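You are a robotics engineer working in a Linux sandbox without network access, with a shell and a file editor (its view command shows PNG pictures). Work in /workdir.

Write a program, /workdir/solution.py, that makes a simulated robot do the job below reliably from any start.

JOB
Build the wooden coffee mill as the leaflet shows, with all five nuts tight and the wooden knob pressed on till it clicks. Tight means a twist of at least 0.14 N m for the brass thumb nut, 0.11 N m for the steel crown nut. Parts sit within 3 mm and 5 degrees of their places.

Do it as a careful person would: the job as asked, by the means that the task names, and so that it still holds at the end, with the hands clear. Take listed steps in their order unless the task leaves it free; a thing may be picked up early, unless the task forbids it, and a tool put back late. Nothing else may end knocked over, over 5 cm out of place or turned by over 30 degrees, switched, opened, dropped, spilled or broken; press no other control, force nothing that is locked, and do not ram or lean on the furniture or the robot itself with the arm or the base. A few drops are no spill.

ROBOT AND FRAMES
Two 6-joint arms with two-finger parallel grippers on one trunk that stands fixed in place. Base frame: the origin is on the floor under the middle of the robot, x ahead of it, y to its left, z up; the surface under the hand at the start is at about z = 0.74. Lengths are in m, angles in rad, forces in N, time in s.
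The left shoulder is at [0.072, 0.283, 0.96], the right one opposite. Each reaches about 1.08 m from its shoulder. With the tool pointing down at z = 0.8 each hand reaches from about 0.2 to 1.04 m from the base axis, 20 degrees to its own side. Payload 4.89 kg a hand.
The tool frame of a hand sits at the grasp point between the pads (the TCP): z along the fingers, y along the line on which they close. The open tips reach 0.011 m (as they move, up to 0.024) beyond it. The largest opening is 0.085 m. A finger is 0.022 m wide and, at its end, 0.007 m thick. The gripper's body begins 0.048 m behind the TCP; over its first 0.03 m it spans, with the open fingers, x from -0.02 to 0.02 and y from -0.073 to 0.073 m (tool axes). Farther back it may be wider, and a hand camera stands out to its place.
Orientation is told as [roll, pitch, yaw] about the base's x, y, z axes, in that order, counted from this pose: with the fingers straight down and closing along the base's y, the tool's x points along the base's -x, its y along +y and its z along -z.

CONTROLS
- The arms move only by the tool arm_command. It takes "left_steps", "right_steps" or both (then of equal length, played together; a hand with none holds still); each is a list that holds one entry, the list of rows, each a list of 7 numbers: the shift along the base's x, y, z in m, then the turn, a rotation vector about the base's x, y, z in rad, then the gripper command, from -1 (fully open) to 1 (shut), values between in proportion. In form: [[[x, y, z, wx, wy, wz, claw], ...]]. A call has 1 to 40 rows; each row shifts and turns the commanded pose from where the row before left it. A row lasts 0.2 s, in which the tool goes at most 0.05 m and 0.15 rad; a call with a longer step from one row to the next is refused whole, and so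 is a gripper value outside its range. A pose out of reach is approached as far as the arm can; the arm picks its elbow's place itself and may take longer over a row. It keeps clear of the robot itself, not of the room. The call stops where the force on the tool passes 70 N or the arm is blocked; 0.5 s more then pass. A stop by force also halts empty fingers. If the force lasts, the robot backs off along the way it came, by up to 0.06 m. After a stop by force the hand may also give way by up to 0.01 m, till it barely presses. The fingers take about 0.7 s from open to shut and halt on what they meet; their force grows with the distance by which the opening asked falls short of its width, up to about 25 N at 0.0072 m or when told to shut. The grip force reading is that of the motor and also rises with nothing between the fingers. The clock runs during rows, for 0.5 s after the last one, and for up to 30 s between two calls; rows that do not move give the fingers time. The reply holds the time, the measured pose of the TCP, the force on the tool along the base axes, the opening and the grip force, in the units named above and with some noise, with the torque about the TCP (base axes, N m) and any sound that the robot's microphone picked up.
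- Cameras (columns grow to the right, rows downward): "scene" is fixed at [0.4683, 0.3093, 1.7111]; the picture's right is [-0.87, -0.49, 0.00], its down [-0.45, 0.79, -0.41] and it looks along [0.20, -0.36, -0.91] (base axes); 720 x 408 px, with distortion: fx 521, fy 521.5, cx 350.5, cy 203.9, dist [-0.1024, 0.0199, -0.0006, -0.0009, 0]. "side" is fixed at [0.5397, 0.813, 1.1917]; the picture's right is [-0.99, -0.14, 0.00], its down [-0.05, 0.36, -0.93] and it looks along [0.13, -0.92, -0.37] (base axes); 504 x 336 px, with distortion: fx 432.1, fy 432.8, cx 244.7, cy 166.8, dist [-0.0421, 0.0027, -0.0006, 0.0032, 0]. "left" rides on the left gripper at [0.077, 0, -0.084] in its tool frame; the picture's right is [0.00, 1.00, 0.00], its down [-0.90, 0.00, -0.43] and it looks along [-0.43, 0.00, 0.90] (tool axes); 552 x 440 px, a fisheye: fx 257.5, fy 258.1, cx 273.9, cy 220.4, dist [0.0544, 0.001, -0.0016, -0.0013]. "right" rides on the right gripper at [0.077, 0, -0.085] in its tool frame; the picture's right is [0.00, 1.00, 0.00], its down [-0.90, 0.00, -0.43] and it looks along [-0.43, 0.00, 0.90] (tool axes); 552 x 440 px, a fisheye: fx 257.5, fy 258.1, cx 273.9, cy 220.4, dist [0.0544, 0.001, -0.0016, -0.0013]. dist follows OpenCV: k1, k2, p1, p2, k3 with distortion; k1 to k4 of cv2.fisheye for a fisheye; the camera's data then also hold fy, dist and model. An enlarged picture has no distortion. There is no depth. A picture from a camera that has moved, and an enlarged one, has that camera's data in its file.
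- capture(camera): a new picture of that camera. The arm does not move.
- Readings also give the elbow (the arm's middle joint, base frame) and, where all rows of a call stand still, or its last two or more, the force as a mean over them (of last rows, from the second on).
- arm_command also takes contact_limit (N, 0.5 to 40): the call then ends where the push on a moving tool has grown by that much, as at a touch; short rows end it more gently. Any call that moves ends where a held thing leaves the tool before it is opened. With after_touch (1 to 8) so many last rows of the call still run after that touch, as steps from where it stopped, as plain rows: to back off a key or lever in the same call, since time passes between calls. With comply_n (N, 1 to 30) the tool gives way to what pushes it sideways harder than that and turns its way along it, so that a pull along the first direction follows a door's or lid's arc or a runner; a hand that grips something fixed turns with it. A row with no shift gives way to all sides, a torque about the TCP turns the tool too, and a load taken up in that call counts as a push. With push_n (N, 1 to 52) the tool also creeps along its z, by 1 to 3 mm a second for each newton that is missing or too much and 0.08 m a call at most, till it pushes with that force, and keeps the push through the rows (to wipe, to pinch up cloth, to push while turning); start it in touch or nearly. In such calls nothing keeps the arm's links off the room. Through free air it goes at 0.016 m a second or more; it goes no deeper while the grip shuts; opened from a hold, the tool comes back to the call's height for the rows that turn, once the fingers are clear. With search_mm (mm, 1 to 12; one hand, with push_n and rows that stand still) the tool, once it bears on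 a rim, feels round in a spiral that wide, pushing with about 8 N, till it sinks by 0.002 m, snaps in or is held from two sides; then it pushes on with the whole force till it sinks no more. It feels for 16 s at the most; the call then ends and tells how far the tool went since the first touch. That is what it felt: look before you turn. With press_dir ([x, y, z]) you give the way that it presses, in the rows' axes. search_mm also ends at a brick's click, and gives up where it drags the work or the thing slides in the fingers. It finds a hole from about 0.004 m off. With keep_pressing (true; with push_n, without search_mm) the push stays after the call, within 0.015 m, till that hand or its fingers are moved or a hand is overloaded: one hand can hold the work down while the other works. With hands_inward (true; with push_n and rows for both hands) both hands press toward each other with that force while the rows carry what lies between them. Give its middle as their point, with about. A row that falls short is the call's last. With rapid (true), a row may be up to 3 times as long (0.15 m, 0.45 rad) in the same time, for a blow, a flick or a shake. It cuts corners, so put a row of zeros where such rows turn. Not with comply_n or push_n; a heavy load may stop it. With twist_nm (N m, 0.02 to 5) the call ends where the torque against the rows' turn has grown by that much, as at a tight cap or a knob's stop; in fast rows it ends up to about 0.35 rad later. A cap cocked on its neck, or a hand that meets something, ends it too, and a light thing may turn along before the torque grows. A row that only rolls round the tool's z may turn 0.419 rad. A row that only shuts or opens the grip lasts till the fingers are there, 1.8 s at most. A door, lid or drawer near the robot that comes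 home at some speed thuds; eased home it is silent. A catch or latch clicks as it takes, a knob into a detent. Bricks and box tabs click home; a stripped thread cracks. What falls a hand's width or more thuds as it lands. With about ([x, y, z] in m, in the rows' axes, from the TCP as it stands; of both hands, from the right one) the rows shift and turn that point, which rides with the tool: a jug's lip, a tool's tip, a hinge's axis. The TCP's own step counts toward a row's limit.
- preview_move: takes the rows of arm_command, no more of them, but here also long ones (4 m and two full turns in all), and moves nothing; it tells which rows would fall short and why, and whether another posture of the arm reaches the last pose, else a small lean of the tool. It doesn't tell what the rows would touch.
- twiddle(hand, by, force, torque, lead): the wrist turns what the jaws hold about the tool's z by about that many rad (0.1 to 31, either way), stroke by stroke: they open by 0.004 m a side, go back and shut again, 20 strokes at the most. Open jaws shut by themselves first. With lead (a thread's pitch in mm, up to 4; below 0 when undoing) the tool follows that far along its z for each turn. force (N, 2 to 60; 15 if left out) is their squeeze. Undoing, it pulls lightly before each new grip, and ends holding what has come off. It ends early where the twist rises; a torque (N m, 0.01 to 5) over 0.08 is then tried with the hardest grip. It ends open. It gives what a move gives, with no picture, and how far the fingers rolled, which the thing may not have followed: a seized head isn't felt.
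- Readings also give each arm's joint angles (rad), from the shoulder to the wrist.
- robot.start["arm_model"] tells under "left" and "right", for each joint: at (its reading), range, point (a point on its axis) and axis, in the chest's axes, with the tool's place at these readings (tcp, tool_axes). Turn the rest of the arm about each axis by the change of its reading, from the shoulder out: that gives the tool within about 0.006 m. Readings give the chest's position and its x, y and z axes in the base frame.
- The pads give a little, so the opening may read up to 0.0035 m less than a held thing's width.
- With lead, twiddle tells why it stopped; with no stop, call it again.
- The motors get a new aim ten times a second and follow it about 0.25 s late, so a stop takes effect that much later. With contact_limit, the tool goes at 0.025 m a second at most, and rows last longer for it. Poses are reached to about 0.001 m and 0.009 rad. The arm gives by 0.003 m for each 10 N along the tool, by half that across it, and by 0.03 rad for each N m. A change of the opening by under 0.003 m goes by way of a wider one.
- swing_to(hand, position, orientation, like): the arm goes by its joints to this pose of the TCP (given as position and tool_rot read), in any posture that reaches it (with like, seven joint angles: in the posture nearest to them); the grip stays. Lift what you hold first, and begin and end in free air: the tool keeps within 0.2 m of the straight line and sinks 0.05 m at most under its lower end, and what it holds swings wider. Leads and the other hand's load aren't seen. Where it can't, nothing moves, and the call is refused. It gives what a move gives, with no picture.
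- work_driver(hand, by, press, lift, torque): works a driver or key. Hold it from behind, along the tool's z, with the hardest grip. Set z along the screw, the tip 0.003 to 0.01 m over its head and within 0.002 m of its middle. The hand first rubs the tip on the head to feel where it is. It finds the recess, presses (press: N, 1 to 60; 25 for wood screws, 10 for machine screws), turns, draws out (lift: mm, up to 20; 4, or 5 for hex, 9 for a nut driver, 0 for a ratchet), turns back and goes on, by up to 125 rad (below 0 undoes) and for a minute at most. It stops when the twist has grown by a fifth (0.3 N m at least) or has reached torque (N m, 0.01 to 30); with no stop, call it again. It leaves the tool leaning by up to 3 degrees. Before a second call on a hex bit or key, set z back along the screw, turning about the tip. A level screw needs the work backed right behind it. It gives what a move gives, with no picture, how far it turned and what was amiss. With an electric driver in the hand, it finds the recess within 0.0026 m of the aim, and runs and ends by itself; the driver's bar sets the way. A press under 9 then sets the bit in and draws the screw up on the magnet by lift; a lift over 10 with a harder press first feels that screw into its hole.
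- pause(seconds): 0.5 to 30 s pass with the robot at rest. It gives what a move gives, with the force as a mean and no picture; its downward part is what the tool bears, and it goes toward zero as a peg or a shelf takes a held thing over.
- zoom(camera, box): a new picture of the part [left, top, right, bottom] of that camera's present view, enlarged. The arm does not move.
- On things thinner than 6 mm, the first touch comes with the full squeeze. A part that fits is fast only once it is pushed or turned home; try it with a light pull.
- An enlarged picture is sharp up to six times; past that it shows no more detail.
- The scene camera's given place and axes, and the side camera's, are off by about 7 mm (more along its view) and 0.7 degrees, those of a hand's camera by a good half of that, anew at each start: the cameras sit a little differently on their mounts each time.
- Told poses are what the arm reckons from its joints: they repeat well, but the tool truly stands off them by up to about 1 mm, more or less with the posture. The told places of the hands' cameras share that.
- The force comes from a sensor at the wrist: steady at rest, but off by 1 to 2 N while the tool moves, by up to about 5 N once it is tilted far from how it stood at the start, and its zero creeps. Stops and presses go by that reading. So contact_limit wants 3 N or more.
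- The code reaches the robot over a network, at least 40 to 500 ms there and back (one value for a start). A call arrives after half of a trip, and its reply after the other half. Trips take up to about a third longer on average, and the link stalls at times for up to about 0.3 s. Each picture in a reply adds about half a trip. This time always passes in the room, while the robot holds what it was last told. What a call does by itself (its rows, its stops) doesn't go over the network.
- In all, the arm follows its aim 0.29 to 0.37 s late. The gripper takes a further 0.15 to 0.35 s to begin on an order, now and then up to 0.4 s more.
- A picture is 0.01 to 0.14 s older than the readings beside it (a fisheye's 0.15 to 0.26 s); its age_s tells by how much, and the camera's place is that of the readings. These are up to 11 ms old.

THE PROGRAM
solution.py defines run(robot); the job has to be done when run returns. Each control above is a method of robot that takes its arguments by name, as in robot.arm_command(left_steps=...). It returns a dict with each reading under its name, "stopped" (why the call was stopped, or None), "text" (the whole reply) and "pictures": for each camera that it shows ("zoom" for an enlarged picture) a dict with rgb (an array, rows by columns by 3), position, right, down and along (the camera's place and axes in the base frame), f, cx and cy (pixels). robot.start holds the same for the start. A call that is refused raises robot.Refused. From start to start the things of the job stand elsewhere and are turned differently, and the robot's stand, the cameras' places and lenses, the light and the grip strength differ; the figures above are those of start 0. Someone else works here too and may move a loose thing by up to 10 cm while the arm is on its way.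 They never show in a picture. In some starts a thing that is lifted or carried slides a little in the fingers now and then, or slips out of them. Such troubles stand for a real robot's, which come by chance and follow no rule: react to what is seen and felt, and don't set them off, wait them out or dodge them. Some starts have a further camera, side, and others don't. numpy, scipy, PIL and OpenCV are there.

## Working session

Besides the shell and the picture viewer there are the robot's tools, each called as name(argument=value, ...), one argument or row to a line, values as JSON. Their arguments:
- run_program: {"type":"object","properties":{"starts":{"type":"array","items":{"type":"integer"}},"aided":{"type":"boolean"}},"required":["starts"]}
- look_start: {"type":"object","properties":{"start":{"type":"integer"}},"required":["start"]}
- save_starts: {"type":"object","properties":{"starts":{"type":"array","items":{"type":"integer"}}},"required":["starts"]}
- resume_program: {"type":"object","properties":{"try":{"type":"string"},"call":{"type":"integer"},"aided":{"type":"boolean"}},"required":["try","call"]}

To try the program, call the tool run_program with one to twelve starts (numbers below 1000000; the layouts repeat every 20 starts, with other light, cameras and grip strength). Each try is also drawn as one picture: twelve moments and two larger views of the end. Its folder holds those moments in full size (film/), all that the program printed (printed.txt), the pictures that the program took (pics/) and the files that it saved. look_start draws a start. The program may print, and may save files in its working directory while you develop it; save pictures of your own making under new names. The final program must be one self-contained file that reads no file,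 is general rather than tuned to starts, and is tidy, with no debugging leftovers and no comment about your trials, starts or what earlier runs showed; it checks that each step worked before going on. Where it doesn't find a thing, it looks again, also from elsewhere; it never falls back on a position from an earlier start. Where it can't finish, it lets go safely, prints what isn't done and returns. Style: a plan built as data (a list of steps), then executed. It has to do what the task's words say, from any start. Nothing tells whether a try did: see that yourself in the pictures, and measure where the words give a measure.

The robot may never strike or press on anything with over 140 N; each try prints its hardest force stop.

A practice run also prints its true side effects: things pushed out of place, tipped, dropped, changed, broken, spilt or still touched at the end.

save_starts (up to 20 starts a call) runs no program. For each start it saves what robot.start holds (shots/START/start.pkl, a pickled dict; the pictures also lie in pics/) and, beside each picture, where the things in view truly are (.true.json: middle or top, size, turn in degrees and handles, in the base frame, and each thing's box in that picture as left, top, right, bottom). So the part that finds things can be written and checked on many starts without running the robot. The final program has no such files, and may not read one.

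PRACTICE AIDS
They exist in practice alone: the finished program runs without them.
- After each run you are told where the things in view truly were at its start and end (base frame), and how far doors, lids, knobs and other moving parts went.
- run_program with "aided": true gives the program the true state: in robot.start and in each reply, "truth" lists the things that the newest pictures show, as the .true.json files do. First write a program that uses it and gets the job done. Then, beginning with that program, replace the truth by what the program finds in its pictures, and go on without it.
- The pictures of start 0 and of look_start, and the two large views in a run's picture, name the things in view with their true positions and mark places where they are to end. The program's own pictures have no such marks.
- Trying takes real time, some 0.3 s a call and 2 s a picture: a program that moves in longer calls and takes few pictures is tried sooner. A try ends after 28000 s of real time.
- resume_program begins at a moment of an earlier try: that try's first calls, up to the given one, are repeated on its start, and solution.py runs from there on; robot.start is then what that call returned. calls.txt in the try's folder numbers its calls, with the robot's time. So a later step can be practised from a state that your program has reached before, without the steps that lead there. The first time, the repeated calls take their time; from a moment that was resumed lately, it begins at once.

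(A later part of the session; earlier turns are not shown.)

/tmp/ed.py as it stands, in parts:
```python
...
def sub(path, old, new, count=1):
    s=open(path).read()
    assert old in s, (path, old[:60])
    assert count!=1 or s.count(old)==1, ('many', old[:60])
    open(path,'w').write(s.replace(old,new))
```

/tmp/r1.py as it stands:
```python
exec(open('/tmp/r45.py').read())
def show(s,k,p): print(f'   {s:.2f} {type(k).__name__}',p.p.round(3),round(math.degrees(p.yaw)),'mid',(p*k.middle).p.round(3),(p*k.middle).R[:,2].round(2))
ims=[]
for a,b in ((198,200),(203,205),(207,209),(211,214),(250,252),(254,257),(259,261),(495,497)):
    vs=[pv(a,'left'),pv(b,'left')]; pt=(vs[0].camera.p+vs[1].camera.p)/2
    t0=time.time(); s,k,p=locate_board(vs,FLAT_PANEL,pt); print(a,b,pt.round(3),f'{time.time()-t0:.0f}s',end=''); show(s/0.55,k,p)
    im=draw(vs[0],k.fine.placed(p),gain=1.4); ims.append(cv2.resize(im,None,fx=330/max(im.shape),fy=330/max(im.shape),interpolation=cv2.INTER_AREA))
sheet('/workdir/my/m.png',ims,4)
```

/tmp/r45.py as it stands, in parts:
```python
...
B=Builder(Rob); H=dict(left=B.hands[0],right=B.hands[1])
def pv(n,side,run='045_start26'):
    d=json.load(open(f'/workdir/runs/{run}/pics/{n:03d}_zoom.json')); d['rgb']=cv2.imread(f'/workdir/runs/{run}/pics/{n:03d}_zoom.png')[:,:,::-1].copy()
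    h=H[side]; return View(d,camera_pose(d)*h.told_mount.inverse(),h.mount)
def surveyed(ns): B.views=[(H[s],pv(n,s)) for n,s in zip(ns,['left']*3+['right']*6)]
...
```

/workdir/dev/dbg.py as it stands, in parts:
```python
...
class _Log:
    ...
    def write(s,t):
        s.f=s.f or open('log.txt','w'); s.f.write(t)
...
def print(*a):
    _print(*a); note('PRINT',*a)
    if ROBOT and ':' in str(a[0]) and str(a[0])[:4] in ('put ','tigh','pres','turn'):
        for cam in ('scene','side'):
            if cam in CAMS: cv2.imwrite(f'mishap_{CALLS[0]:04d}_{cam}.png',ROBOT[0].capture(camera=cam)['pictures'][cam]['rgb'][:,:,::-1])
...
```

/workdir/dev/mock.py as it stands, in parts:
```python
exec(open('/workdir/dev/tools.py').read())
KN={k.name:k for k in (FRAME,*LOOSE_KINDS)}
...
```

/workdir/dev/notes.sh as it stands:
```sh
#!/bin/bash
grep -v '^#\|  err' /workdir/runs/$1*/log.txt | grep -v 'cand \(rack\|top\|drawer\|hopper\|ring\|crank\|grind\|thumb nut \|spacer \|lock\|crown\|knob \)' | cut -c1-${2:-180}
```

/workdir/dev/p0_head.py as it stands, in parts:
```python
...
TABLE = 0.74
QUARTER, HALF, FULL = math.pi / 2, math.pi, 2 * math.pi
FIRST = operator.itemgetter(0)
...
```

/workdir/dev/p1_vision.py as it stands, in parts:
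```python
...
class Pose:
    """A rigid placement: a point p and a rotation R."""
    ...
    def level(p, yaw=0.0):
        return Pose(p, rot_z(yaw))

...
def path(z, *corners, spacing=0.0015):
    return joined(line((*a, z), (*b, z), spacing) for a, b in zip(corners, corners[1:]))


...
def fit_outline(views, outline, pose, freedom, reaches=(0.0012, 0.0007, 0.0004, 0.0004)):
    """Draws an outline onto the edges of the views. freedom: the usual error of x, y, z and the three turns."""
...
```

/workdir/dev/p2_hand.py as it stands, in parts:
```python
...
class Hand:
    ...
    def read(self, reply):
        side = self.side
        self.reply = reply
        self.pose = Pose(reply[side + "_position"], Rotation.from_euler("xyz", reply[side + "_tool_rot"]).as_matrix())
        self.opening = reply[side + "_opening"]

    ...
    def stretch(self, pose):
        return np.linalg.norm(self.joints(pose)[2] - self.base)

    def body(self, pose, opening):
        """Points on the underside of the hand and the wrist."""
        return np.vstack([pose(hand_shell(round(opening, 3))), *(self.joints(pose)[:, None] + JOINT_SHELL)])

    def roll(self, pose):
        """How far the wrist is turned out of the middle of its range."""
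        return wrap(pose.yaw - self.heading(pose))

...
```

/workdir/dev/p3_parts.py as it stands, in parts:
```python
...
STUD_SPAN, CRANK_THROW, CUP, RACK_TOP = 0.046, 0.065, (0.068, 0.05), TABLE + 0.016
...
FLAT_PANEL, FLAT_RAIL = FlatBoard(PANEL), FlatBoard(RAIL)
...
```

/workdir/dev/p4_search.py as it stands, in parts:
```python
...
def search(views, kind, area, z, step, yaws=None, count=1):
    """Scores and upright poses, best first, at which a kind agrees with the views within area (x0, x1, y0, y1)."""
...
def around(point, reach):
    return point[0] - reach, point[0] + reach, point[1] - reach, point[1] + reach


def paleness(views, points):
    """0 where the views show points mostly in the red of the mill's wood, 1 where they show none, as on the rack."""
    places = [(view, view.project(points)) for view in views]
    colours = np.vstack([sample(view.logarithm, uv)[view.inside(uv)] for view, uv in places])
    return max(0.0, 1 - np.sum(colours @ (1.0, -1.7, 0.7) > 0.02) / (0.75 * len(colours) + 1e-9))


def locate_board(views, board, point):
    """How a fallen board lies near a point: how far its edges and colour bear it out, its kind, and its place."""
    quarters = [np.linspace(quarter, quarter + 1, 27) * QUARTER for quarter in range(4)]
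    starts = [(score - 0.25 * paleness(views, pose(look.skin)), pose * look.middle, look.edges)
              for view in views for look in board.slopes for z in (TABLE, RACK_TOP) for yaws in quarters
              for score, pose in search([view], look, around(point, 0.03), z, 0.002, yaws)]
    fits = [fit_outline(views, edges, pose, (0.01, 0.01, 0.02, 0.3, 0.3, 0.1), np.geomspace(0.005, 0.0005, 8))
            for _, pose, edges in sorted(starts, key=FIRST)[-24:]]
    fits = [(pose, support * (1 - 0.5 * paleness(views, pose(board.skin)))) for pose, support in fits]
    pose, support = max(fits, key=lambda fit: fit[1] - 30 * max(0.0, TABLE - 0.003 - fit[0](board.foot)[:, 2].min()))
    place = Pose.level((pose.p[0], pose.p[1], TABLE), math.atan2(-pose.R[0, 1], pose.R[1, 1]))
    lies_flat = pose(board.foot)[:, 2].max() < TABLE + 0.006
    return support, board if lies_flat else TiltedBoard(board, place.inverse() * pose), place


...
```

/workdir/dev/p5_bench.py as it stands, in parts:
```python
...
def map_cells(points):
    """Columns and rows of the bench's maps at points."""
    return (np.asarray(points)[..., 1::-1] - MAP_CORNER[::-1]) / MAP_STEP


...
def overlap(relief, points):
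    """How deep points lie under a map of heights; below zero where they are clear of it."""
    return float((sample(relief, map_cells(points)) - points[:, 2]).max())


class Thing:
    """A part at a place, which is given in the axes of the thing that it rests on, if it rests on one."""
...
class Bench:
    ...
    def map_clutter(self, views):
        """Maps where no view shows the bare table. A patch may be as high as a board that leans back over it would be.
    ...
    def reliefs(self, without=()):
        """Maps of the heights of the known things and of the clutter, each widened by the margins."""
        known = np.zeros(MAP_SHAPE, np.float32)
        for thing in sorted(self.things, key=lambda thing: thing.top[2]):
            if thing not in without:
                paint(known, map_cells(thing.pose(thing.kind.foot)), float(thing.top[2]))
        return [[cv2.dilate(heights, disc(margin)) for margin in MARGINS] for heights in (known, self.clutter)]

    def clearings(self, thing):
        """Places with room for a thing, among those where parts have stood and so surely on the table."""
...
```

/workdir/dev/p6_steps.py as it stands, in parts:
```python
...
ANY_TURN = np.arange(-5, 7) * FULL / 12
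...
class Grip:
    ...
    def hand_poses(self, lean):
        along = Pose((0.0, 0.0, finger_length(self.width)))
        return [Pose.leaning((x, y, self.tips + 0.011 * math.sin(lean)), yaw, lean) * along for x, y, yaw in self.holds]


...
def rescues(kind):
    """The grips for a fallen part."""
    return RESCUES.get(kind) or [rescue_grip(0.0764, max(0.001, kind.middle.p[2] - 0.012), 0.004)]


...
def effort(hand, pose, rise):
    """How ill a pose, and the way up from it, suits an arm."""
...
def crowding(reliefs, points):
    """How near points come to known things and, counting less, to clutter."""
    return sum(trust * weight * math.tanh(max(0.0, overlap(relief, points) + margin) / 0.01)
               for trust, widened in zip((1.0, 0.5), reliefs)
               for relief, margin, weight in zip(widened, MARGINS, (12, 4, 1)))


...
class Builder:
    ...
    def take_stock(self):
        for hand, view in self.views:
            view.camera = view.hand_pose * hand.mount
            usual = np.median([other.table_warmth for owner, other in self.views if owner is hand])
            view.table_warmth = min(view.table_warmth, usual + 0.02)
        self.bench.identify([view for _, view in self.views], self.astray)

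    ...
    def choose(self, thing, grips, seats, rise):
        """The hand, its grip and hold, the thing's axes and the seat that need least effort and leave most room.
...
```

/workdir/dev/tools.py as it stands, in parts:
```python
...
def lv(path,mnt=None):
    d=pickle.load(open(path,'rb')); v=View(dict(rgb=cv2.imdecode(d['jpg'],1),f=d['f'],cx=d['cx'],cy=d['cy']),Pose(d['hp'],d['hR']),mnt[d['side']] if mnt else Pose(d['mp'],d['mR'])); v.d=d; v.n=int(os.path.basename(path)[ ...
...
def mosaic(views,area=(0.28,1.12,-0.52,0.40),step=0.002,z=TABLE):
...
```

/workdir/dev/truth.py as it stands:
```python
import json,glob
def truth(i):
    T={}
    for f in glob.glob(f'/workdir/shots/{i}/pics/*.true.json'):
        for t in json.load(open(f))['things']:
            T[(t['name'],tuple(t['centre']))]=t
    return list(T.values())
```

```bash
cd /workdir; cat dev/p0_head.py dev/p1_vision.py; cat dev/tools.py; cat /tmp/ed.py
```

```text
"""Builds the wooden coffee mill of the leaflet.

The hand cameras survey the table and are calibrated on a thumb nut. Each part is then looked at from close above,
gripped, carried over the mill, whose marks are measured by the same hand, and lowered into its seat by feel.
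PLAN, at the end of the file, lists the steps; run works through them and tries a step again when it goes wrong.
"""
import functools
import itertools
import math
import operator
from dataclasses import dataclass

import cv2
import numpy as np
from scipy import fft
from scipy.optimize import least_squares
from scipy.spatial.transform import Rotation

TABLE = 0.74
QUARTER, HALF, FULL = math.pi / 2, math.pi, 2 * math.pi
FIRST = operator.itemgetter(0)


class Mishap(Exception):
    """Something was not as the step expected it."""


# ---------------------------------------------------------------- geometry

UP = np.array([0.0, 0.0, 1.0])


def rot_z(angle):
    c, s = math.cos(angle), math.sin(angle)
    return np.array([[c, -s, 0.0], [s, c, 0.0], [0.0, 0.0, 1.0]])


def rot_vec(vector):
    return Rotation.from_rotvec(vector).as_matrix()


def wrap(angle, period=FULL):
    return (angle + period / 2) % period - period / 2


def flat(vector):
    """The length of a vector as seen from above."""
    return math.hypot(vector[0], vector[1])


class Pose:
    """A rigid placement: a point p and a rotation R."""

    def __init__(self, p=(0.0, 0.0, 0.0), R=None):
        self.p = np.array(p, float)
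        self.R = np.eye(3) if R is None else np.array(R, float)

    @staticmethod
    def level(p, yaw=0.0):
        return Pose(p, rot_z(yaw))

    @staticmethod
    def leaning(p, yaw, lean):
        """A pose whose z axis leans back, away from its x axis."""
        return Pose(p, rot_z(yaw) @ rot_vec([0.0, -lean, 0.0]))

    def __mul__(self, other):
        return Pose(self.p + self.R @ other.p, self.R @ other.R)

    def __call__(self, points):
        return np.asarray(points, float) @ self.R.T + self.p

    def inverse(self):
        return Pose(-self.R.T @ self.p, self.R.T)

    def shifted(self, x=0.0, y=0.0, z=0.0):
        """The same pose, moved along the base axes."""
        return Pose(self.p + (x, y, z), self.R)

    def at_height(self, z):
        return Pose((self.p[0], self.p[1], z), self.R)

    def turned(self, angle):
        """The same pose, turned about its own z axis."""
        return Pose(self.p, self.R @ rot_z(angle))

    def nudged(self, twist):
        """The pose moved by twist[:3] and turned about its own point by twist[3:]."""
        return Pose(self.p + twist[:3], rot_vec(twist[3:]) @ self.R)

    def twist_to(self, other):
        return np.r_[other.p - self.p, Rotation.from_matrix(other.R @ self.R.T).as_rotvec()]

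    @property
    def yaw(self):
        return math.atan2(self.R[1, 0] - self.R[0, 1], self.R[0, 0] + self.R[1, 1])


# ---------------------------------------------------------------- outlines

class Outline:
    """Edges of a part as sample points with their tangents, in the part's own axes."""

    def __init__(self, points, tangents):
        self.points, self.tangents = np.asarray(points, float), np.asarray(tangents, float)

    def __add__(self, other):
        return Outline(np.vstack([self.points, other.points]), np.vstack([self.tangents, other.tangents]))

    def __len__(self):
        return len(self.points)

    def placed(self, pose):
        return Outline(pose(self.points), self.tangents @ pose.R.T)

    def only(self, keep):
        return Outline(self.points[keep], self.tangents[keep])


def circle(radius, z, x=0.0, y=0.0, count=None):
    a = np.linspace(0, FULL, count or int(np.clip(radius * 5000, 24, 96)), endpoint=False)
    return Outline(np.c_[x + radius * np.cos(a), y + radius * np.sin(a), np.full(len(a), z)],
                   np.c_[-np.sin(a), np.cos(a), np.zeros(len(a))])


def line(a, b, spacing=0.0015):
    a, b = np.array(a, float), np.array(b, float)
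    length = np.linalg.norm(b - a)
    count = max(3, int(length / spacing))
    s = (np.arange(count)[:, None] + 1.0) / (count + 1)
    return Outline(a + s * (b - a), np.tile((b - a) / length, (count, 1)))


def joined(outlines):
    return functools.reduce(operator.add, outlines)


def path(z, *corners, spacing=0.0015):
    return joined(line((*a, z), (*b, z), spacing) for a, b in zip(corners, corners[1:]))


def rectangle(x, y, z, spacing=0.0015):
    return path(z, (-x, -y), (x, -y), (x, y), (-x, y), (-x, -y), spacing=spacing)


def mirrored(outline, x=(1, -1), y=(1, -1)):
    return joined(Outline(outline.points * (a, b, 1), outline.tangents * (a, b, 1)) for a in x for b in y)


def ring(radius, z, count=12):
    return circle(radius, z, count=count).points


# ---------------------------------------------------------------- pictures

FAINT_EDGE = 0.06


def sample(image, uv):
    """Bilinear samples of an image at pixel places uv (..., 2); zero outside of it."""
    places = np.asarray(uv, np.float32).reshape(-1, 2)
    count = len(places)
    padded = np.zeros((-(-count // 1024) * 1024, 2), np.float32)
    padded[:count] = places
    values = cv2.remap(image, padded.reshape(-1, 1024, 2), None, cv2.INTER_LINEAR)
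    return values.reshape(len(padded), -1)[:count].reshape(uv.shape[:-1] + image.shape[2:])


def doubled_angles(gx, gy):
    """Edge direction as a doubled angle, from the slopes of the colours; its length nears one at any distinct edge."""
    xx, yy, xy = (gx * gx).sum(2), (gy * gy).sum(2), (gx * gy).sum(2)
    return np.dstack([xx - yy, 2 * xy]) / (xx + yy + FAINT_EDGE ** 2)[..., None]


def camera_pose(picture):
    axes = np.array([picture["right"], picture["down"], picture["along"]], float).T
    return Pose(picture["position"], Rotation.from_matrix(axes).as_matrix())


class View:
    """An enlarged (undistorted) picture of a hand's camera, and where that hand stood."""

    def __init__(self, picture, hand_pose, mount):
        self.rgb = np.ascontiguousarray(picture["rgb"], np.uint8)
        self.f, self.centre = float(picture["f"]), np.array([picture["cx"], picture["cy"]], float)
        self.hand_pose, self.camera = hand_pose, hand_pose * mount
        self.logarithm = np.log(self.rgb.astype(np.float32) + 25.0)
        smooth = cv2.GaussianBlur(self.rgb.astype(np.float32), (0, 0), 1.5)
        self.warmth = np.log(smooth + 10.0) @ np.float32([1.0, -0.3, -0.7])
        self.table_warmth = np.percentile(self.warmth[::4, ::4], 15)
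        self._gradients = {}

    def project(self, points):
        local = (np.asarray(points, float) - self.camera.p) @ self.camera.R
        return local[..., :2] / np.maximum(local[..., 2:], 1e-3) * self.f + self.centre

    def scale(self, point):
        """Pixels per metre at a point."""
        return self.f / max(0.02, (point - self.camera.p) @ self.camera.R[:, 2])

    def inside(self, uv, margin=3):
        rows, columns = self.rgb.shape[:2]
        return ((uv[..., 0] > margin) & (uv[..., 0] < columns - 1 - margin)
                & (uv[..., 1] > margin) & (uv[..., 1] < rows - 1 - margin))

    def tint(self):
        """For each pixel, how much warmer its colour is than the table, which is the coldest thing around."""
        return self.warmth - self.table_warmth

    def gradients(self, blur):
        """Slopes of the logarithmic colours along columns and rows, scaled to the height of a step."""
        if blur not in self._gradients:
            image = cv2.GaussianBlur(self.logarithm, (0, 0), blur)
            gain = 2.5 * math.hypot(blur, 1.0) / 8
            self._gradients[blur] = [cv2.Sobel(image, cv2.CV_32F, *order) * gain for order in ((1, 0), (0, 1))]
        return self._gradients[blur]

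    def edge_places(self, outline):
        """Pixel places and unit normals of an outline that is given in the base frame."""
        uv = self.project(outline.points)
        along = self.project(outline.points + 1e-4 * outline.tangents) - uv
        along /= np.linalg.norm(along, axis=-1, keepdims=True) + 1e-12
        return uv, np.stack([along[..., 1], -along[..., 0]], -1)

    def nearest_edges(self, outline, reach):
        """For each sample: the pixel of the best edge within reach (m), the normal, and a weight."""
        uv, n = self.edge_places(outline)
        half = max(2.5, reach * self.scale(outline.points.mean(0)))
        steps = np.linspace(-half, half, 25)
        places = uv[:, None] + steps[None, :, None] * n[:, None]
        gx, gy = (sample(g, places) for g in self.gradients(float(np.clip(round(half / 5), 1.0, 3.0))))
        nx, ny = n[:, None, :1], n[:, None, 1:]
        across = np.linalg.norm(gx * nx + gy * ny, axis=2)
        strength = np.maximum(across - 0.7 * np.linalg.norm(gx * ny - gy * nx, axis=2), 0)
        middle = across[:, 1:-1]
        is_peak = (middle >= across[:, :-2]) & (middle > across[:, 2:])
        merit = np.sqrt(strength[:, 1:-1]) * is_peak * np.exp(-0.8 * (steps[1:-1] / half) ** 2)
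        k = merit.argmax(1) + 1
        rows = np.arange(len(k))
        before, peak, after = across[rows, k - 1], across[rows, k], across[rows, k + 1]
        vertex = np.clip(0.5 * (before - after) / (before - 2 * peak + after - 1e-9), -1, 1)
        offset = steps[k] + (steps[1] - steps[0]) * vertex
        weight = strength[rows, k] ** 2 / (strength[rows, k] ** 2 + FAINT_EDGE ** 2)
        return uv + offset[:, None] * n, n, weight * (merit.max(1) > 0) * self.inside(uv, half)


def fit_outline(views, outline, pose, freedom, reaches=(0.0012, 0.0007, 0.0004, 0.0004)):
    """Draws an outline onto the edges of the views. freedom: the usual error of x, y, z and the three turns."""
    freedom = np.asarray(freedom, float)
    free = np.flatnonzero(freedom)
    moved = np.zeros(6)
    for reach in reaches:
        found = [(view, *view.nearest_edges(outline.placed(pose), reach)) for view in views]

        def misses(trial):
            return np.concatenate([((view.project(trial(outline.points)) - uv) * n).sum(1) / view.scale(pose.p)
                                   for view, uv, n, _ in found])

        weights = np.concatenate([entry[3] for entry in found])
        for _ in range(4):
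            miss = misses(pose)
            slopes = np.array([(misses(pose.nudged(np.eye(6)[k] * 1e-5)) - miss) / 1e-5 for k in free]).T
            w = weights / (1 + (miss / (0.35 * reach)) ** 2) / (0.0006 ** 2)
            prior = 1 / freedom[free] ** 2
            step = np.zeros(6)
            step[free] = -np.linalg.solve(slopes.T @ (slopes * w[:, None]) + np.diag(prior),
                                          slopes.T @ (w * miss) + prior * moved[free])
            pose, moved = pose.nudged(step), moved + step
    support = float(np.mean(weights * (np.abs(misses(pose)) < 0.00035)))
    return pose, support
import pickle,sys,json,glob,os
exec(''.join(open(f).read() for f in sorted(glob.glob('/workdir/dev/p[0-9]_*.py'))))
exec(open('/workdir/dev/truth.py').read())
np.set_printoptions(precision=4,suppress=True,linewidth=160)
def mount(x): return Pose(x[:3],rot_vec(x[3:6]))
def load(path,E=None):
    d=json.load(open(path[:-4]+'.json')); d['rgb']=cv2.imread(path)[:,:,::-1].copy(); return View(d,E)
def rect(v,pose,half,res,ex=(1,0,0),ey=(0,1,0),grid=0.005,gain=1.0):
    hx,hy=(half,half) if np.isscalar(half) else half
    xs=np.arange(-hx,hx,res); ys=np.arange(hy,-hy,-res)
    X,Y=np.meshgrid(xs,ys); P=pose(X[...,None]*np.array(ex)+Y[...,None]*np.array(ey))
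    im=np.clip(sample(v.rgb,v.project(P))*float(gain),0,255).astype(np.uint8).copy()
    if grid:
        for g in np.arange(-int(hx/grid),int(hx/grid)+1):
            for h in np.arange(-int(hy/grid),int(hy/grid)+1):
                cv2.circle(im,(int(round((g*grid+hx)/res)),int(round((hy-h*grid)/res))),1,(255,0,0) if g==0 or h==0 else (0,255,0),-1)
    return im
def draw(v,O,im=None,col=(0,255,0),gain=1.0):
    im=np.clip(v.rgb*float(gain),0,255).astype(np.uint8) if im is None else im
    for u in v.project(O.points):
        if 0<=u[0]<im.shape[1]-1 and 0<=u[1]<im.shape[0]-1: im[int(round(u[1])),int(round(u[0]))]=col; im[int(round(u[1])),int(round(u[0]))+1 if u[0]<im.shape[1]-2 else 0]=col
    return im
def sheet(path,ims,cols,labels=None):
    h=max(i.shape[0] for i in ims); w=max(i.shape[1] for i in ims); rows=-(-len(ims)//cols)
    M=np.zeros((rows*h,cols*w,3),np.uint8)
    for k,i in enumerate(ims):
        i=np.ascontiguousarray(i).copy()
        if labels: cv2.putText(i,str(labels[k]),(3,13),0,0.45,(255,255,0),1)
        M[k//cols*h:k//cols*h+i.shape[0],k%cols*w:k%cols*w+i.shape[1]]=i
    cv2.imwrite(path,M[:,:,::-1])
def tri(obs):
    def res(x): return np.concatenate([(v.project(x)-np.array(uv))/v.scale(x) for v,uv in obs])
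    s=least_squares(res,[0.7,0,0.78]); return s.x,np.abs(s.fun).max()
def onz(v,uv,z):
    d=v.camera.R@np.r_[(np.array(uv)-v.centre)/v.f,1]; return v.camera.p+d*(z-v.camera.p[2])/d[2]
def lv(path,mnt=None):
    d=pickle.load(open(path,'rb')); v=View(dict(rgb=cv2.imdecode(d['jpg'],1),f=d['f'],cx=d['cx'],cy=d['cy']),Pose(d['hp'],d['hR']),mnt[d['side']] if mnt else Pose(d['mp'],d['mR'])); v.d=d; v.n=int(os.path.basename(path)[1:-4]); return v
def lvs(run,mnt=None): return [lv(p,mnt) for p in sorted(glob.glob(f'/workdir/runs/{run}*/v*.pkl'))]

def survey_views(i): return [lv(p) for p in sorted(glob.glob(f'/workdir/runs/0*_start{i}/v*.pkl')) if p.split('/')[3][:3] in('008','009','010')]
def mosaic(views,area=(0.28,1.12,-0.52,0.40),step=0.002,z=TABLE):
    xs=np.arange(area[1],area[0],-step); ys=np.arange(area[3],area[2],-step)
    P=np.dstack([*np.meshgrid(xs,ys,indexing='ij'),np.full((len(xs),len(ys)),z)])
    out=np.zeros((*P.shape[:2],3)); W=np.full(P.shape[:2],1e-9)
    for v in views:
        uv=v.project(P); r,c=v.rgb.shape[:2]
        w=np.clip(np.minimum(np.minimum(uv[...,0],c-1-uv[...,0]),np.minimum(uv[...,1],r-1-uv[...,1])),0,None)**6
        out+=sample(cv2.GaussianBlur(v.rgb,(0,0),1),uv)*w[...,None]; W+=w
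    return np.clip(out/W[...,None],0,255).astype(np.uint8)
_sv=survey_views
def survey_views(i):
    vs=_sv(i)
    for side in ('left','right'):
        own=[v for v in vs if v.d['side']==side]; m=np.median([v.table_warmth for v in own])
        for v in own: v.table_warmth=min(v.table_warmth,m+0.02)
    return vs
import re
def sub(path, old, new, count=1):
    s=open(path).read()
    assert old in s, (path, old[:60])
    assert count!=1 or s.count(old)==1, ('many', old[:60])
    open(path,'w').write(s.replace(old,new))
```

```bash
cd /workdir; ls runs/045_start26 runs/045_start26/film; sed -n 130,260p runs/045_start26/calls.txt | cut -c1-170; cat runs/045_start26/printed.txt
```

```text
runs/045_start26:
calls.txt
film
film.png
pics
printed.txt
solution.py

runs/045_start26/film:
00_0s.png
01_53s.png
02_76s.png
03_113s.png
04_162s.png
05_232s.png
06_289s.png
07_427s.png
08_529s.png
09_752s.png
10_885s.png
11_1002s.png
130 277.8 s arm_command
131 279.4 s arm_command
132 279.5 s zoom
133 281.4 s arm_command
134 283.9 s arm_command
135 285.3 s arm_command
136 286.7 s arm_command
137 288.5 s arm_command
138 292.7 s arm_command
139 295.8 s arm_command
140 295.8 s zoom
141 298.3 s arm_command
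142 298.4 s zoom
143 300.6 s arm_command
144 300.7 s zoom
145 304.4 s arm_command
146 307.6 s arm_command
147 307.7 s zoom
148 310.1 s arm_command
149 310.2 s zoom
150 312.5 s arm_command
151 312.6 s zoom
152 315.2 s arm_command
153 315.4 s zoom
154 317.6 s arm_command
155 317.7 s zoom
156 320.2 s arm_command
157 320.3 s zoom
158 343.2 s arm_command
159 347.9 s arm_command
160 347.9 s zoom
161 350.8 s arm_command
162 350.9 s zoom
163 353.7 s arm_command
164 353.8 s zoom
165 356.1 s arm_command
166 356.2 s zoom
167 357.9 s arm_command
168 358.0 s zoom
169 364.8 s arm_command
170 364.9 s zoom
171 366.6 s arm_command
172 366.7 s zoom
173 373.9 s arm_command
174 374.0 s zoom
175 376.0 s arm_command
176 376.2 s zoom
177 384.0 s arm_command
178 384.1 s zoom
179 385.7 s arm_command
180 385.8 s zoom
181 394.1 s arm_command
182 394.2 s zoom
183 395.7 s arm_command
184 397.5 s arm_command
185 402.9 s arm_command
186 405.1 s arm_command
187 405.2 s zoom
188 407.7 s arm_command
189 407.8 s zoom
190 410.0 s arm_command
191 410.2 s zoom
192 413.5 s arm_command
193 417.5 s arm_command
194 417.6 s zoom
195 420.0 s arm_command
196 420.1 s zoom
197 422.3 s arm_command
198 422.4 s zoom
199 425.1 s arm_command
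200 425.2 s zoom
201 427.4 s arm_command
202 427.5 s zoom
203 430.0 s arm_command
204 430.1 s zoom
205 450.0 s arm_command
206 454.6 s arm_command
207 454.7 s zoom
208 457.4 s arm_command
209 457.5 s zoom
210 460.3 s arm_command
211 460.4 s zoom
212 462.7 s arm_command
213 462.8 s zoom
214 464.4 s arm_command
215 464.5 s zoom
216 471.0 s arm_command
217 471.1 s zoom
218 474.4 s arm_command
219 474.5 s zoom
220 480.9 s arm_command
221 481.0 s zoom
222 483.9 s arm_command
223 484.0 s zoom
224 490.2 s arm_command
225 490.4 s zoom
226 492.9 s arm_command
227 493.0 s zoom
228 499.8 s arm_command
229 499.9 s zoom
230 502.4 s arm_command
231 502.5 s zoom
232 503.0 s preview_move
233 503.1 s preview_move
234 504.9 s arm_command
235 507.9 s arm_command
236 510.4 s arm_command
237 512.8 s arm_command
238 513.9 s arm_command
239 516.3 s arm_command
240 519.1 s arm_command
241 520.9 s arm_command
242 525.7 s arm_command
243 528.7 s arm_command
244 528.8 s zoom
245 531.2 s arm_command
246 531.3 s zoom
247 533.5 s arm_command
248 533.6 s zoom
249 537.3 s arm_command
250 540.4 s arm_command
251 540.5 s zoom
252 543.0 s arm_command
253 543.1 s zoom
254 545.3 s arm_command
255 545.4 s zoom
256 548.0 s arm_command
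257 548.1 s zoom
258 550.4 s arm_command
259 550.5 s zoom
260 552.9 s arm_command
put the left wall in: the left hand was stopped: stopped in row 10 (left hand): the held thing left the tool; the commanded pose is now the measured one
put the left wall in: the wall panel is not where it was seen
put the left wall in: the fingers did not close on the wall panel
put the left wall in: the fingers did not close on the wall panel
put the left wall in: the fingers did not close on the wall panel
put the left wall in: the fingers did not close on the wall panel
put the left wall in: the fingers did not close on the wall panel
Not done: put the left wall in; put the front rail in; put the top plate on; put thumb nut 1 on its stud; tighten thumb nut 1; put thumb nut 3 on its stud; tighten thumb nut 3; put thumb nut 2 on its stud; tighten thumb nut 2; put thumb nut 4 on its stud; tighten thumb nut 4; put the ring burr in; put the spindle in; put the hopper on; put the spacer on; put the grind wheel on; put the lock ring on; put the crank on; put the crown nut on; tighten the crown nut; press the knob on; turn the crank to the side; stand clear
```

```bash
cd /workdir; cp dev/p4_search.py /tmp/p4_before.py; python3 - <<'E'
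exec(open('/tmp/ed.py').read())
sub('dev/p4_search.py','''    quarters = [np.linspace(quarter, quarter + 1, 27) * QUARTER for quarter in range(4)]
    starts = [(score - 0.25 * paleness(views, pose(look.skin)), pose * look.middle, look.edges)
              for view in views for look in board.slopes for z in (TABLE, RACK_TOP) for yaws in quarters
              for score, pose in search([view], look, around(point, 0.03), z, 0.002, yaws)]
    fits = [fit_outline(views, edges, pose, (0.01, 0.01, 0.02, 0.3, 0.3, 0.1), np.geomspace(0.005, 0.0005, 8))
            for _, pose, edges in sorted(starts, key=FIRST)[-24:]]
    fits = [(pose, support * (1 - 0.5 * paleness(views, pose(board.skin)))) for pose, support in fits]
    pose, support = max(fits, key=lambda fit: fit[1] - 30 * max(0.0, TABLE - 0.003 - fit[0](board.foot)[:, 2].min()))
''','''    quarters, fits = [np.linspace(quarter, quarter + 1, 27) * QUARTER for quarter in range(4)], []

    def fitted(edges, start, reach):
        pose, support = fit_outline(views, edges, start, (0.01, 0.01, 0.02, 0.3, 0.3, 0.1), np.geomspace(reach, 5e-4, 8))
        support *= 1 - 0.5 * paleness(views, pose(board.skin))
        return support - 30 * max(0.0, TABLE - 0.003 - pose(board.foot)[:, 2].min()), pose, edges

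    for view in views:
        starts = [(score - 0.25 * paleness(views, pose(look.skin)), look.edges, pose * look.middle)
                  for look in board.slopes for z in (TABLE, RACK_TOP) for yaws in quarters
                  for score, pose in search([view], look, around(point, 0.03), z, 0.002, yaws)]
        fits += [fitted(edges, pose, 0.005) for _, edges, pose in sorted(starts, key=FIRST)[-16:]]
    fits += [fitted(edges, pose * Pose((x, 0.0, z)), 0.003) for _, pose, edges in sorted(fits, key=FIRST)[-2:]
             for x, z in itertools.product((-0.005, 0.0, 0.005), repeat=2)]
    support, pose, _ = max(fits, key=FIRST)
''')
E
time python3 /tmp/r1.py
```

```text
198 200 [0.742 0.209 1.038] 11s   0.61 TiltedBoard [0.755 0.219 0.74 ] 7 mid [0.755 0.219 0.761] [-0.07 -0.01  1.  ]
203 205 [0.724 0.295 1.026] 10s   0.43 TiltedBoard [0.721 0.331 0.74 ] 90 mid [0.721 0.331 0.768] [0.03 0.26 0.97]
207 209 [0.829 0.21  1.014] 11s   1.47 TiltedBoard [0.844 0.21  0.74 ] 179 mid [0.844 0.21  0.767] [-0.78  0.02  0.63]
211 214 [0.765 0.295 1.026] 10s   0.43 TiltedBoard [0.762 0.328 0.74 ] 90 mid [0.762 0.328 0.783] [0.   0.36 0.93]
250 252 [0.742 0.223 1.038] 10s   0.53 TiltedBoard [0.737 0.218 0.74 ] 7 mid [0.737 0.218 0.78 ] [0.92 0.12 0.37]
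254 257 [0.724 0.2   0.972] 11s   0.62 TiltedBoard [0.755 0.219 0.74 ] 7 mid [0.755 0.219 0.758] [-0.02 -0.    1.  ]
259 261 [0.845 0.209 0.984] 11s   1.35 TiltedBoard [0.844 0.21  0.74 ] 179 mid [0.844 0.21  0.767] [-0.78  0.02  0.62]
495 497 [0.844 0.21  0.972] 12s   1.40 TiltedBoard [0.844 0.21  0.74 ] 180 mid [0.844 0.21  0.767] [-0.79  0.    0.61]
real	1m28.028s
user	1m27.492s
sys	0m0.134s
```

```bash
cd /workdir; ls -d runs/03[3-5]*; grep -h "   board " runs/034*/log.txt runs/035*/log.txt | cut -c1-200; cat > /tmp/r3.py <<'E'
exec(open('/workdir/dev/tools.py').read())
import re,time
for run in sys.argv[1:]:
    d=glob.glob(f'/workdir/runs/{run}*')[0]
    for l in open(d+'/log.txt'):
        m=re.match(r'\s+board (.*?)\* base False v(\d+) likeness ([\d.]+) from \[(.*?)\] \S+ to \[(.*?)\]',l)
        if not m: continue
        n=int(m[2]); ns=sorted(int(os.path.basename(p)[1:5]) for p in glob.glob(d+'/v*.pkl')); i=ns.index(n)
        vs=[lv(f'{d}/v{k:04d}.pkl') for k in ns[i-1:i+1]]
        s,k,p=locate_board(vs,FLAT_PANEL if 'wall' in m[1] else FLAT_RAIL,np.array(m[4].split(),float))
        print(run,n,m[1],'was',m[3],m[5],'now',round(s/0.55,2),p.p.round(4),type(k).__name__,(p*k.middle).R[:,2].round(2),flush=True)
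E
python3 /tmp/r3.py 034 > /tmp/o1 & python3 /tmp/r3.py 035 > /tmp/o2; wait; cat /tmp/o1 /tmp/o2
```

```text
runs/033_start24
runs/034_start24
runs/035_start24
   board wall panel base True v127 likeness 1.53 from [0.734 0.164 0.746] -90 to [0.7337 0.1629 0.746 ] -90 Kind z 0.000 n [0. 0. 1.] 5s
   board wall panel base True v189 likeness 0.83 from [0.769 0.164 0.746] -90 to [0.7573 0.1622 0.746 ] -90 Kind z 0.000 n [0. 0. 1.] 4s
   board wall panel* base False v193 likeness 1.23 from [0.77  0.146 0.756] -177 to [0.7678 0.1452 0.74  ] -178 TiltedBoard z 0.019 n [0.02 0.04 1.  ] 10s
   board wall panel* base False v197 likeness 1.20 from [0.765 0.176 0.756] 179 to [0.7675 0.1458 0.74  ] -178 TiltedBoard z 0.020 n [0.02 0.04 1.  ] 12s
   board wall panel* base False v201 likeness 0.97 from [0.762 0.011 0.756] -80 to [ 0.7654 -0.0148  0.74  ] -170 TiltedBoard z 0.005 n [0.05 0.   1.  ] 13s
   board wall panel* base False v205 likeness 1.06 from [0.747 0.211 0.756] 92 to [0.768  0.1764 0.74  ] 90 TiltedBoard z 0.004 n [ 0.04 -0.11  0.99] 12s
   board wall panel base True v290 likeness 1.01 from [0.771 0.162 0.746] -90 to [0.7712 0.1616 0.746 ] -90 Kind z 0.000 n [0. 0. 1.] 5s
   board wall panel* base False v295 likeness 1.75 from [ 0.55 -0.2   0.74] 0 to [ 0.5508 -0.2002  0.74  ] -0 FlatBoard z 0.000 n [0. 0. 1.] 11s
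   board wall panel base True v153 likeness 0.92 from [0.77  0.164 0.746] -90 to [0.7846 0.1627 0.746 ] -90 Kind z 0.000 n [0. 0. 1.] 4s
   board wall panel* base False v157 likeness 1.61 from [0.737 0.141 0.756] -173 to [0.7249 0.1423 0.74  ] 3 TiltedBoard z 0.026 n [ 0.28 -0.03  0.96] 11s
   board wall panel base True v252 likeness 1.05 from [0.807 0.161 0.746] -90 to [0.7931 0.1615 0.746 ] -90 Kind z 0.000 n [0. 0. 1.] 8s
   board wall panel* base False v256 likeness 1.29 from [0.704 0.041 0.74 ] 74 to [0.7041 0.0427 0.74  ] 73 TiltedBoard z 0.006 n [-0.01  0.14  0.99] 16s
   board wall panel base False v260 likeness 0.67 from [0.7   0.066 0.74 ] 168 to [0.703  0.0785 0.74  ] 163 Kind z 0.000 n [0. 0. 1.] 8s
   board wall panel* base False v265 likeness 0.84 from [ 0.808 -0.043  0.756] 98 to [ 0.8156 -0.0427  0.74  ] 9 TiltedBoard z 0.011 n [0.19 0.06 0.98] 15s
   board wall panel* base False v270 likeness 1.10 from [0.751 0.172 0.756] 178 to [0.736  0.1716 0.74  ] 180 TiltedBoard z 0.010 n [0.31 0.01 0.95] 14s
   board wall panel base True v324 likeness 1.05 from [0.806 0.161 0.746] -90 to [0.7923 0.1611 0.746 ] -90 Kind z 0.000 n [0. 0. 1.] 5s
   board wall panel* base False v328 likeness 1.61 from [0.625 0.093 0.74 ] 148 to [0.6241 0.0922 0.74  ] -32 FlatBoard z 0.000 n [0. 0. 1.] 12s
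034 193 wall panel was 1.23 0.7678 0.1452 0.74   now 1.23 [0.7678 0.1452 0.74  ] TiltedBoard [-0.02 -0.04  1.  ]
034 197 wall panel was 1.20 0.7675 0.1458 0.74   now 1.37 [0.7701 0.1445 0.74  ] TiltedBoard [-0.   -0.01  1.  ]
034 201 wall panel was 0.97  0.7654 -0.0148  0.74   now 0.98 [ 0.7654 -0.0148  0.74  ] TiltedBoard [-0.05 -0.01  1.  ]
034 205 wall panel was 1.06 0.768  0.1764 0.74   now 1.0 [0.768  0.1764 0.74  ] TiltedBoard [0.11 0.04 0.99]
034 295 wall panel was 1.75  0.5508 -0.2002  0.74   now 1.75 [ 0.5508 -0.2002  0.74  ] FlatBoard [0. 0. 1.]
035 157 wall panel was 1.61 0.7249 0.1423 0.74   now 1.61 [0.7249 0.1423 0.74  ] TiltedBoard [ 0.28 -0.01  0.96]
035 256 wall panel was 1.29 0.7041 0.0427 0.74   now 1.3 [0.7041 0.0427 0.74  ] TiltedBoard [-0.14  0.04  0.99]
035 265 wall panel was 0.84  0.8156 -0.0427  0.74   now 0.94 [ 0.8126 -0.0468  0.74  ] TiltedBoard [0.19 0.1  0.98]
035 270 wall panel was 1.10 0.736  0.1716 0.74   now 0.58 [0.7739 0.1713 0.74  ] TiltedBoard [-0.09  0.01  1.  ]
035 328 wall panel was 1.61 0.6241 0.0922 0.74   now 1.61 [0.6241 0.0922 0.74  ] FlatBoard [0. 0. 1.]
```

```bash
cd /workdir; cat > /tmp/r4.py <<'E'
exec(open('/tmp/r45.py').read())
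surveyed([170, 172, 174, 178, 180, 182, 184, 186, 188]); B.take_stock()
vs=[pv(207,'left'),pv(209,'left')]
s,k,p=locate_board(vs,FLAT_PANEL,(vs[0].camera.p+vs[1].camera.p)/2)
t=Thing(k,p); B.bench.loose.insert(0,t); B.bench.map_clutter([v for _,v in B.views]); B.worker=H['left']
print([(x.kind.name,x.pose.p.round(3).tolist()) for x in B.bench.things])
places=[Pose.level(point,yaw) for point in B.bench.clearings(t) for yaw in ANY_TURN]
seats=[pl*k.raised for pl in places]
hand,grip,hold,pose,seat=B.choose(t,rescues(k),seats,0.05)
rel=B.bench.reliefs((t,None))
print(hand.side,grip,(pose*hold).p,(pose*hold).R.round(2),'seat',seat.p,(seat*hold).R.round(2))
for lean in (0,0.12,0.25,0.5):
  for hold in grip.hand_poses(lean):
    hp=pose*hold; b=hand.body(hp,grip.opening)
    print(lean,hp.p.round(3),hp.R[:,2].round(2),'effort',effort(hand,hp,0.05),'stretch',hand.stretch(hp).round(3),'roll',round(hand.roll(hp),2),'crowd',round(crowding(rel,b),1),[[round(overlap(r,b),3) for r in w] for w in rel], 'leave',round(min(effort(hand,s*hold,0.05)+2*crowding(rel,hand.body(s*hold,grip.opening)) for s in seats),1))
im=np.uint8(np.clip((np.maximum(rel[0][0],rel[1][0])-0.7)*1000,0,255)); im=cv2.cvtColor(im,cv2.COLOR_GRAY2RGB)
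for u in map_cells(pose(k.foot)): im[int(u[1]),int(u[0])]=(255,0,0)
im=im[::-1,::-1]; M=mosaic([v for _,v in B.views])
cv2.imwrite('my/m.png',np.hstack([cv2.resize(im[90:510,150:610],(M.shape[1],M.shape[0])),M])[:,:,::-1])
E
python3 /tmp/r4.py
```

```text
[('frame', [0.596, 0.007, 0.74]), ('drawer', [0.609, 0.011, 0.754]), ('wall panel', [0.581, 0.049, 0.754]), ('wall panel', [0.553, -0.008, 0.754]), ('wall panel', [0.844, 0.21, 0.74]), ('rack', [0.742, 0.207, 0.74]), ('top plate', [0.76, 0.022, 0.74]), ('hopper', [0.818, -0.292, 0.74]), ('ring burr', [0.779, -0.118, 0.74]), ('crank', [0.682, -0.225, 0.74]), ('grind wheel', [0.448, -0.124, 0.74]), ('thumb nut', [0.59, -0.341, 0.74]), ('thumb nut', [0.454, -0.045, 0.74]), ('thumb nut', [0.718, -0.114, 0.74]), ('thumb nut', [0.556, -0.178, 0.74]), ('spacer', [0.757, -0.201, 0.74]), ('lock ring', [0.631, -0.217, 0.74]), ('crown nut', [0.423, 0.045, 0.74]), ('knob', [0.596, -0.133, 0.74]), ('front rail', [0.688, 0.2, 0.746]), ('spindle', [0.8, 0.145, 0.751])]Traceback (most recent call last):
  File "/tmp/r4.py", line 9, in <module>
    hand,grip,hold,pose,seat=B.choose(t,rescues(k),seats,0.05)
                             ~~~~~~~~^^^^^^^^^^^^^^^^^^^^^^^^^
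  File "<string>", line 1415, in choose
Mishap: the wall panel is out of reach
```

View /workdir/my/m.png

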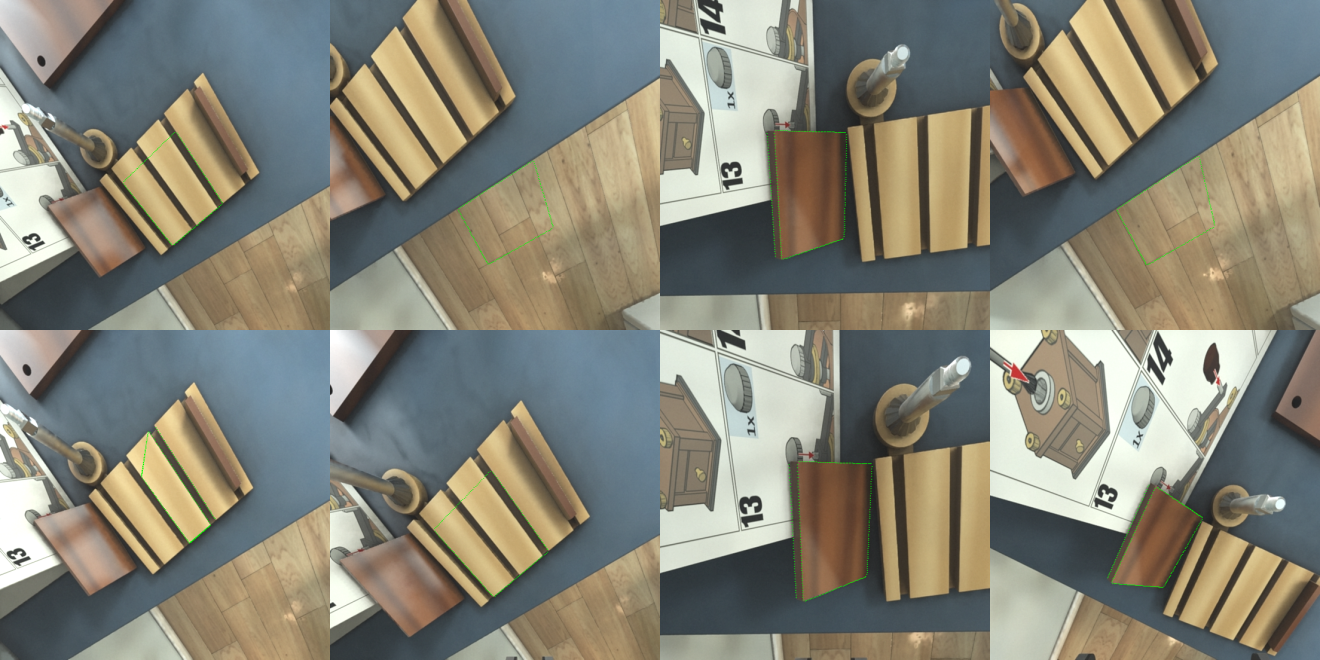

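```bash
cd /workdir; python3 - <<'E'
s=open('/tmp/r4.py').read()
s=s.replace("hand,grip,hold,pose,seat=B.choose(t,rescues(k),seats,0.05)","hand,grip,pose=H['left'],rescues(k)[0],t.pose; print(len(seats),grip,k.raised.p,k.raised.R)")
s=s.replace("print(hand.side,grip,(pose*hold).p,(pose*hold).R.round(2),'seat',seat.p,(seat*hold).R.round(2))\n","")
s=s.replace("(0,0.12,0.25,0.5)","(0,0.12,0.25,0.4,0.5,0.65,0.8)")
open('/tmp/r4.py','w').write(s)
E
python3 /tmp/r4.py
```

```text
[('frame', [0.596, 0.007, 0.74]), ('drawer', [0.609, 0.011, 0.754]), ('wall panel', [0.581, 0.049, 0.754]), ('wall panel', [0.553, -0.008, 0.754]), ('wall panel', [0.844, 0.21, 0.74]), ('rack', [0.742, 0.207, 0.74]), ('top plate', [0.76, 0.022, 0.74]), ('hopper', [0.818, -0.292, 0.74]), ('ring burr', [0.779, -0.118, 0.74]), ('crank', [0.682, -0.225, 0.74]), ('grind wheel', [0.448, -0.124, 0.74]), ('thumb nut', [0.59, -0.341, 0.74]), ('thumb nut', [0.454, -0.045, 0.74]), ('thumb nut', [0.718, -0.114, 0.74]), ('thumb nut', [0.556, -0.178, 0.74]), ('spacer', [0.757, -0.201, 0.74]), ('lock ring', [0.631, -0.217, 0.74]), ('crown nut', [0.423, 0.045, 0.74]), ('knob', [0.596, -0.133, 0.74]), ('front rail', [0.688, 0.2, 0.746]), ('spindle', [0.8, 0.145, 0.751])]
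264 Grip(width=0.0764, tips=np.float64(0.015394558329935536), opening=0.085, release=0.085, holds=((0.004, 0.0, 0.0), (0.004, 0.0, 3.141592653589793)), leans=(0.0, 0.5)) [-0.      0.0202  0.0131] [[-0.      1.      0.0006]
 [-0.7795  0.0004 -0.6264]
 [-0.6264 -0.0005  0.7795]]
0 [0.84 0.21 0.77] [0. 0. 1.] effort inf stretch 0.698 roll -3.07 crowd 9.5 [[-0.08, -0.035, 0.063], [0.029, 0.036, 0.05]] leave 0.0
0 [0.84 0.21 0.77] [0. 0. 1.] effort 0.010999255697774601 stretch 0.698 roll 0.07 crowd 9.5 [[-0.074, -0.035, 0.063], [0.029, 0.036, 0.05]] leave inf
0.12 [0.841 0.21  0.771] [ 0.12 -0.    0.99] effort inf stretch 0.73 roll -3.07 crowd 9.5 [[-0.113, -0.113, 0.008], [0.046, 0.052, 0.073]] leave 0.0
0.12 [0.838 0.21  0.771] [-0.12  0.    0.99] effort 0.012086725307944739 stretch 0.668 roll 0.08 crowd 24.1 [[0.012, 0.064, 0.064], [0.026, 0.033, 0.046]] leave inf
0.25 [0.843 0.21  0.772] [ 0.25 -0.01  0.97] effort inf stretch 0.765 roll -3.07 crowd 9.3 [[-0.151, -0.151, -0.002], [0.072, 0.079, 0.1]] leave 0.0
0.25 [0.836 0.21  0.772] [-0.25  0.01  0.97] effort 0.014747173258473618 stretch 0.637 roll 0.08 crowd 25.4 [[0.066, 0.066, 0.077], [0.022, 0.029, 0.042]] leave inf
0.4 [0.845 0.21  0.773] [ 0.39 -0.01  0.92] effort inf stretch 0.806 roll -3.08 crowd 9.2 [[-0.212, -0.212, -0.005], [0.1, 0.107, 0.127]] leave 0.0
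0.4 [0.834 0.21  0.773] [-0.39  0.01  0.92] effort 0.019676340134115223 stretch 0.606 roll 0.08 crowd 25.2 [[0.069, 0.069, 0.079], [0.017, 0.024, 0.038]] leave inf
0.5 [0.846 0.21  0.773] [ 0.48 -0.01  0.88] effort inf stretch 0.833 roll -3.08 crowd 8.5 [[-0.251, -0.251, -0.102], [0.117, 0.124, 0.144]] leave 0.0
0.5 [0.833 0.21  0.773] [-0.48  0.01  0.88] effort 0.02401830390991727 stretch 0.588 roll 0.09 crowd 25.0 [[0.072, 0.072, 0.08], [0.014, 0.021, 0.034]] leave inf
0.65 [0.848 0.21  0.773] [ 0.61 -0.01  0.8 ] effort inf stretch 0.872 roll -3.08 crowd 8.5 [[-0.758, -0.758, -0.605], [0.138, 0.145, 0.165]] leave 0.0
0.65 [0.831 0.21  0.773] [-0.61  0.01  0.8 ] effort inf stretch 0.567 roll 0.09 crowd 24.3 [[0.076, 0.076, 0.082], [0.009, 0.016, 0.03]] leave inf
0.8 [0.85  0.21  0.773] [ 0.72 -0.02  0.7 ] effort inf stretch 0.91 roll -3.08 crowd 8.5 [[-0.747, -0.747, -0.747], [0.154, 0.161, 0.181]] leave 0.0
0.8 [0.829 0.21  0.773] [-0.72  0.02  0.7 ] effort inf stretch 0.554 roll 0.1 crowd 22.9 [[0.081, 0.085, 0.085], [0.005, 0.012, 0.025]] leave inf
```

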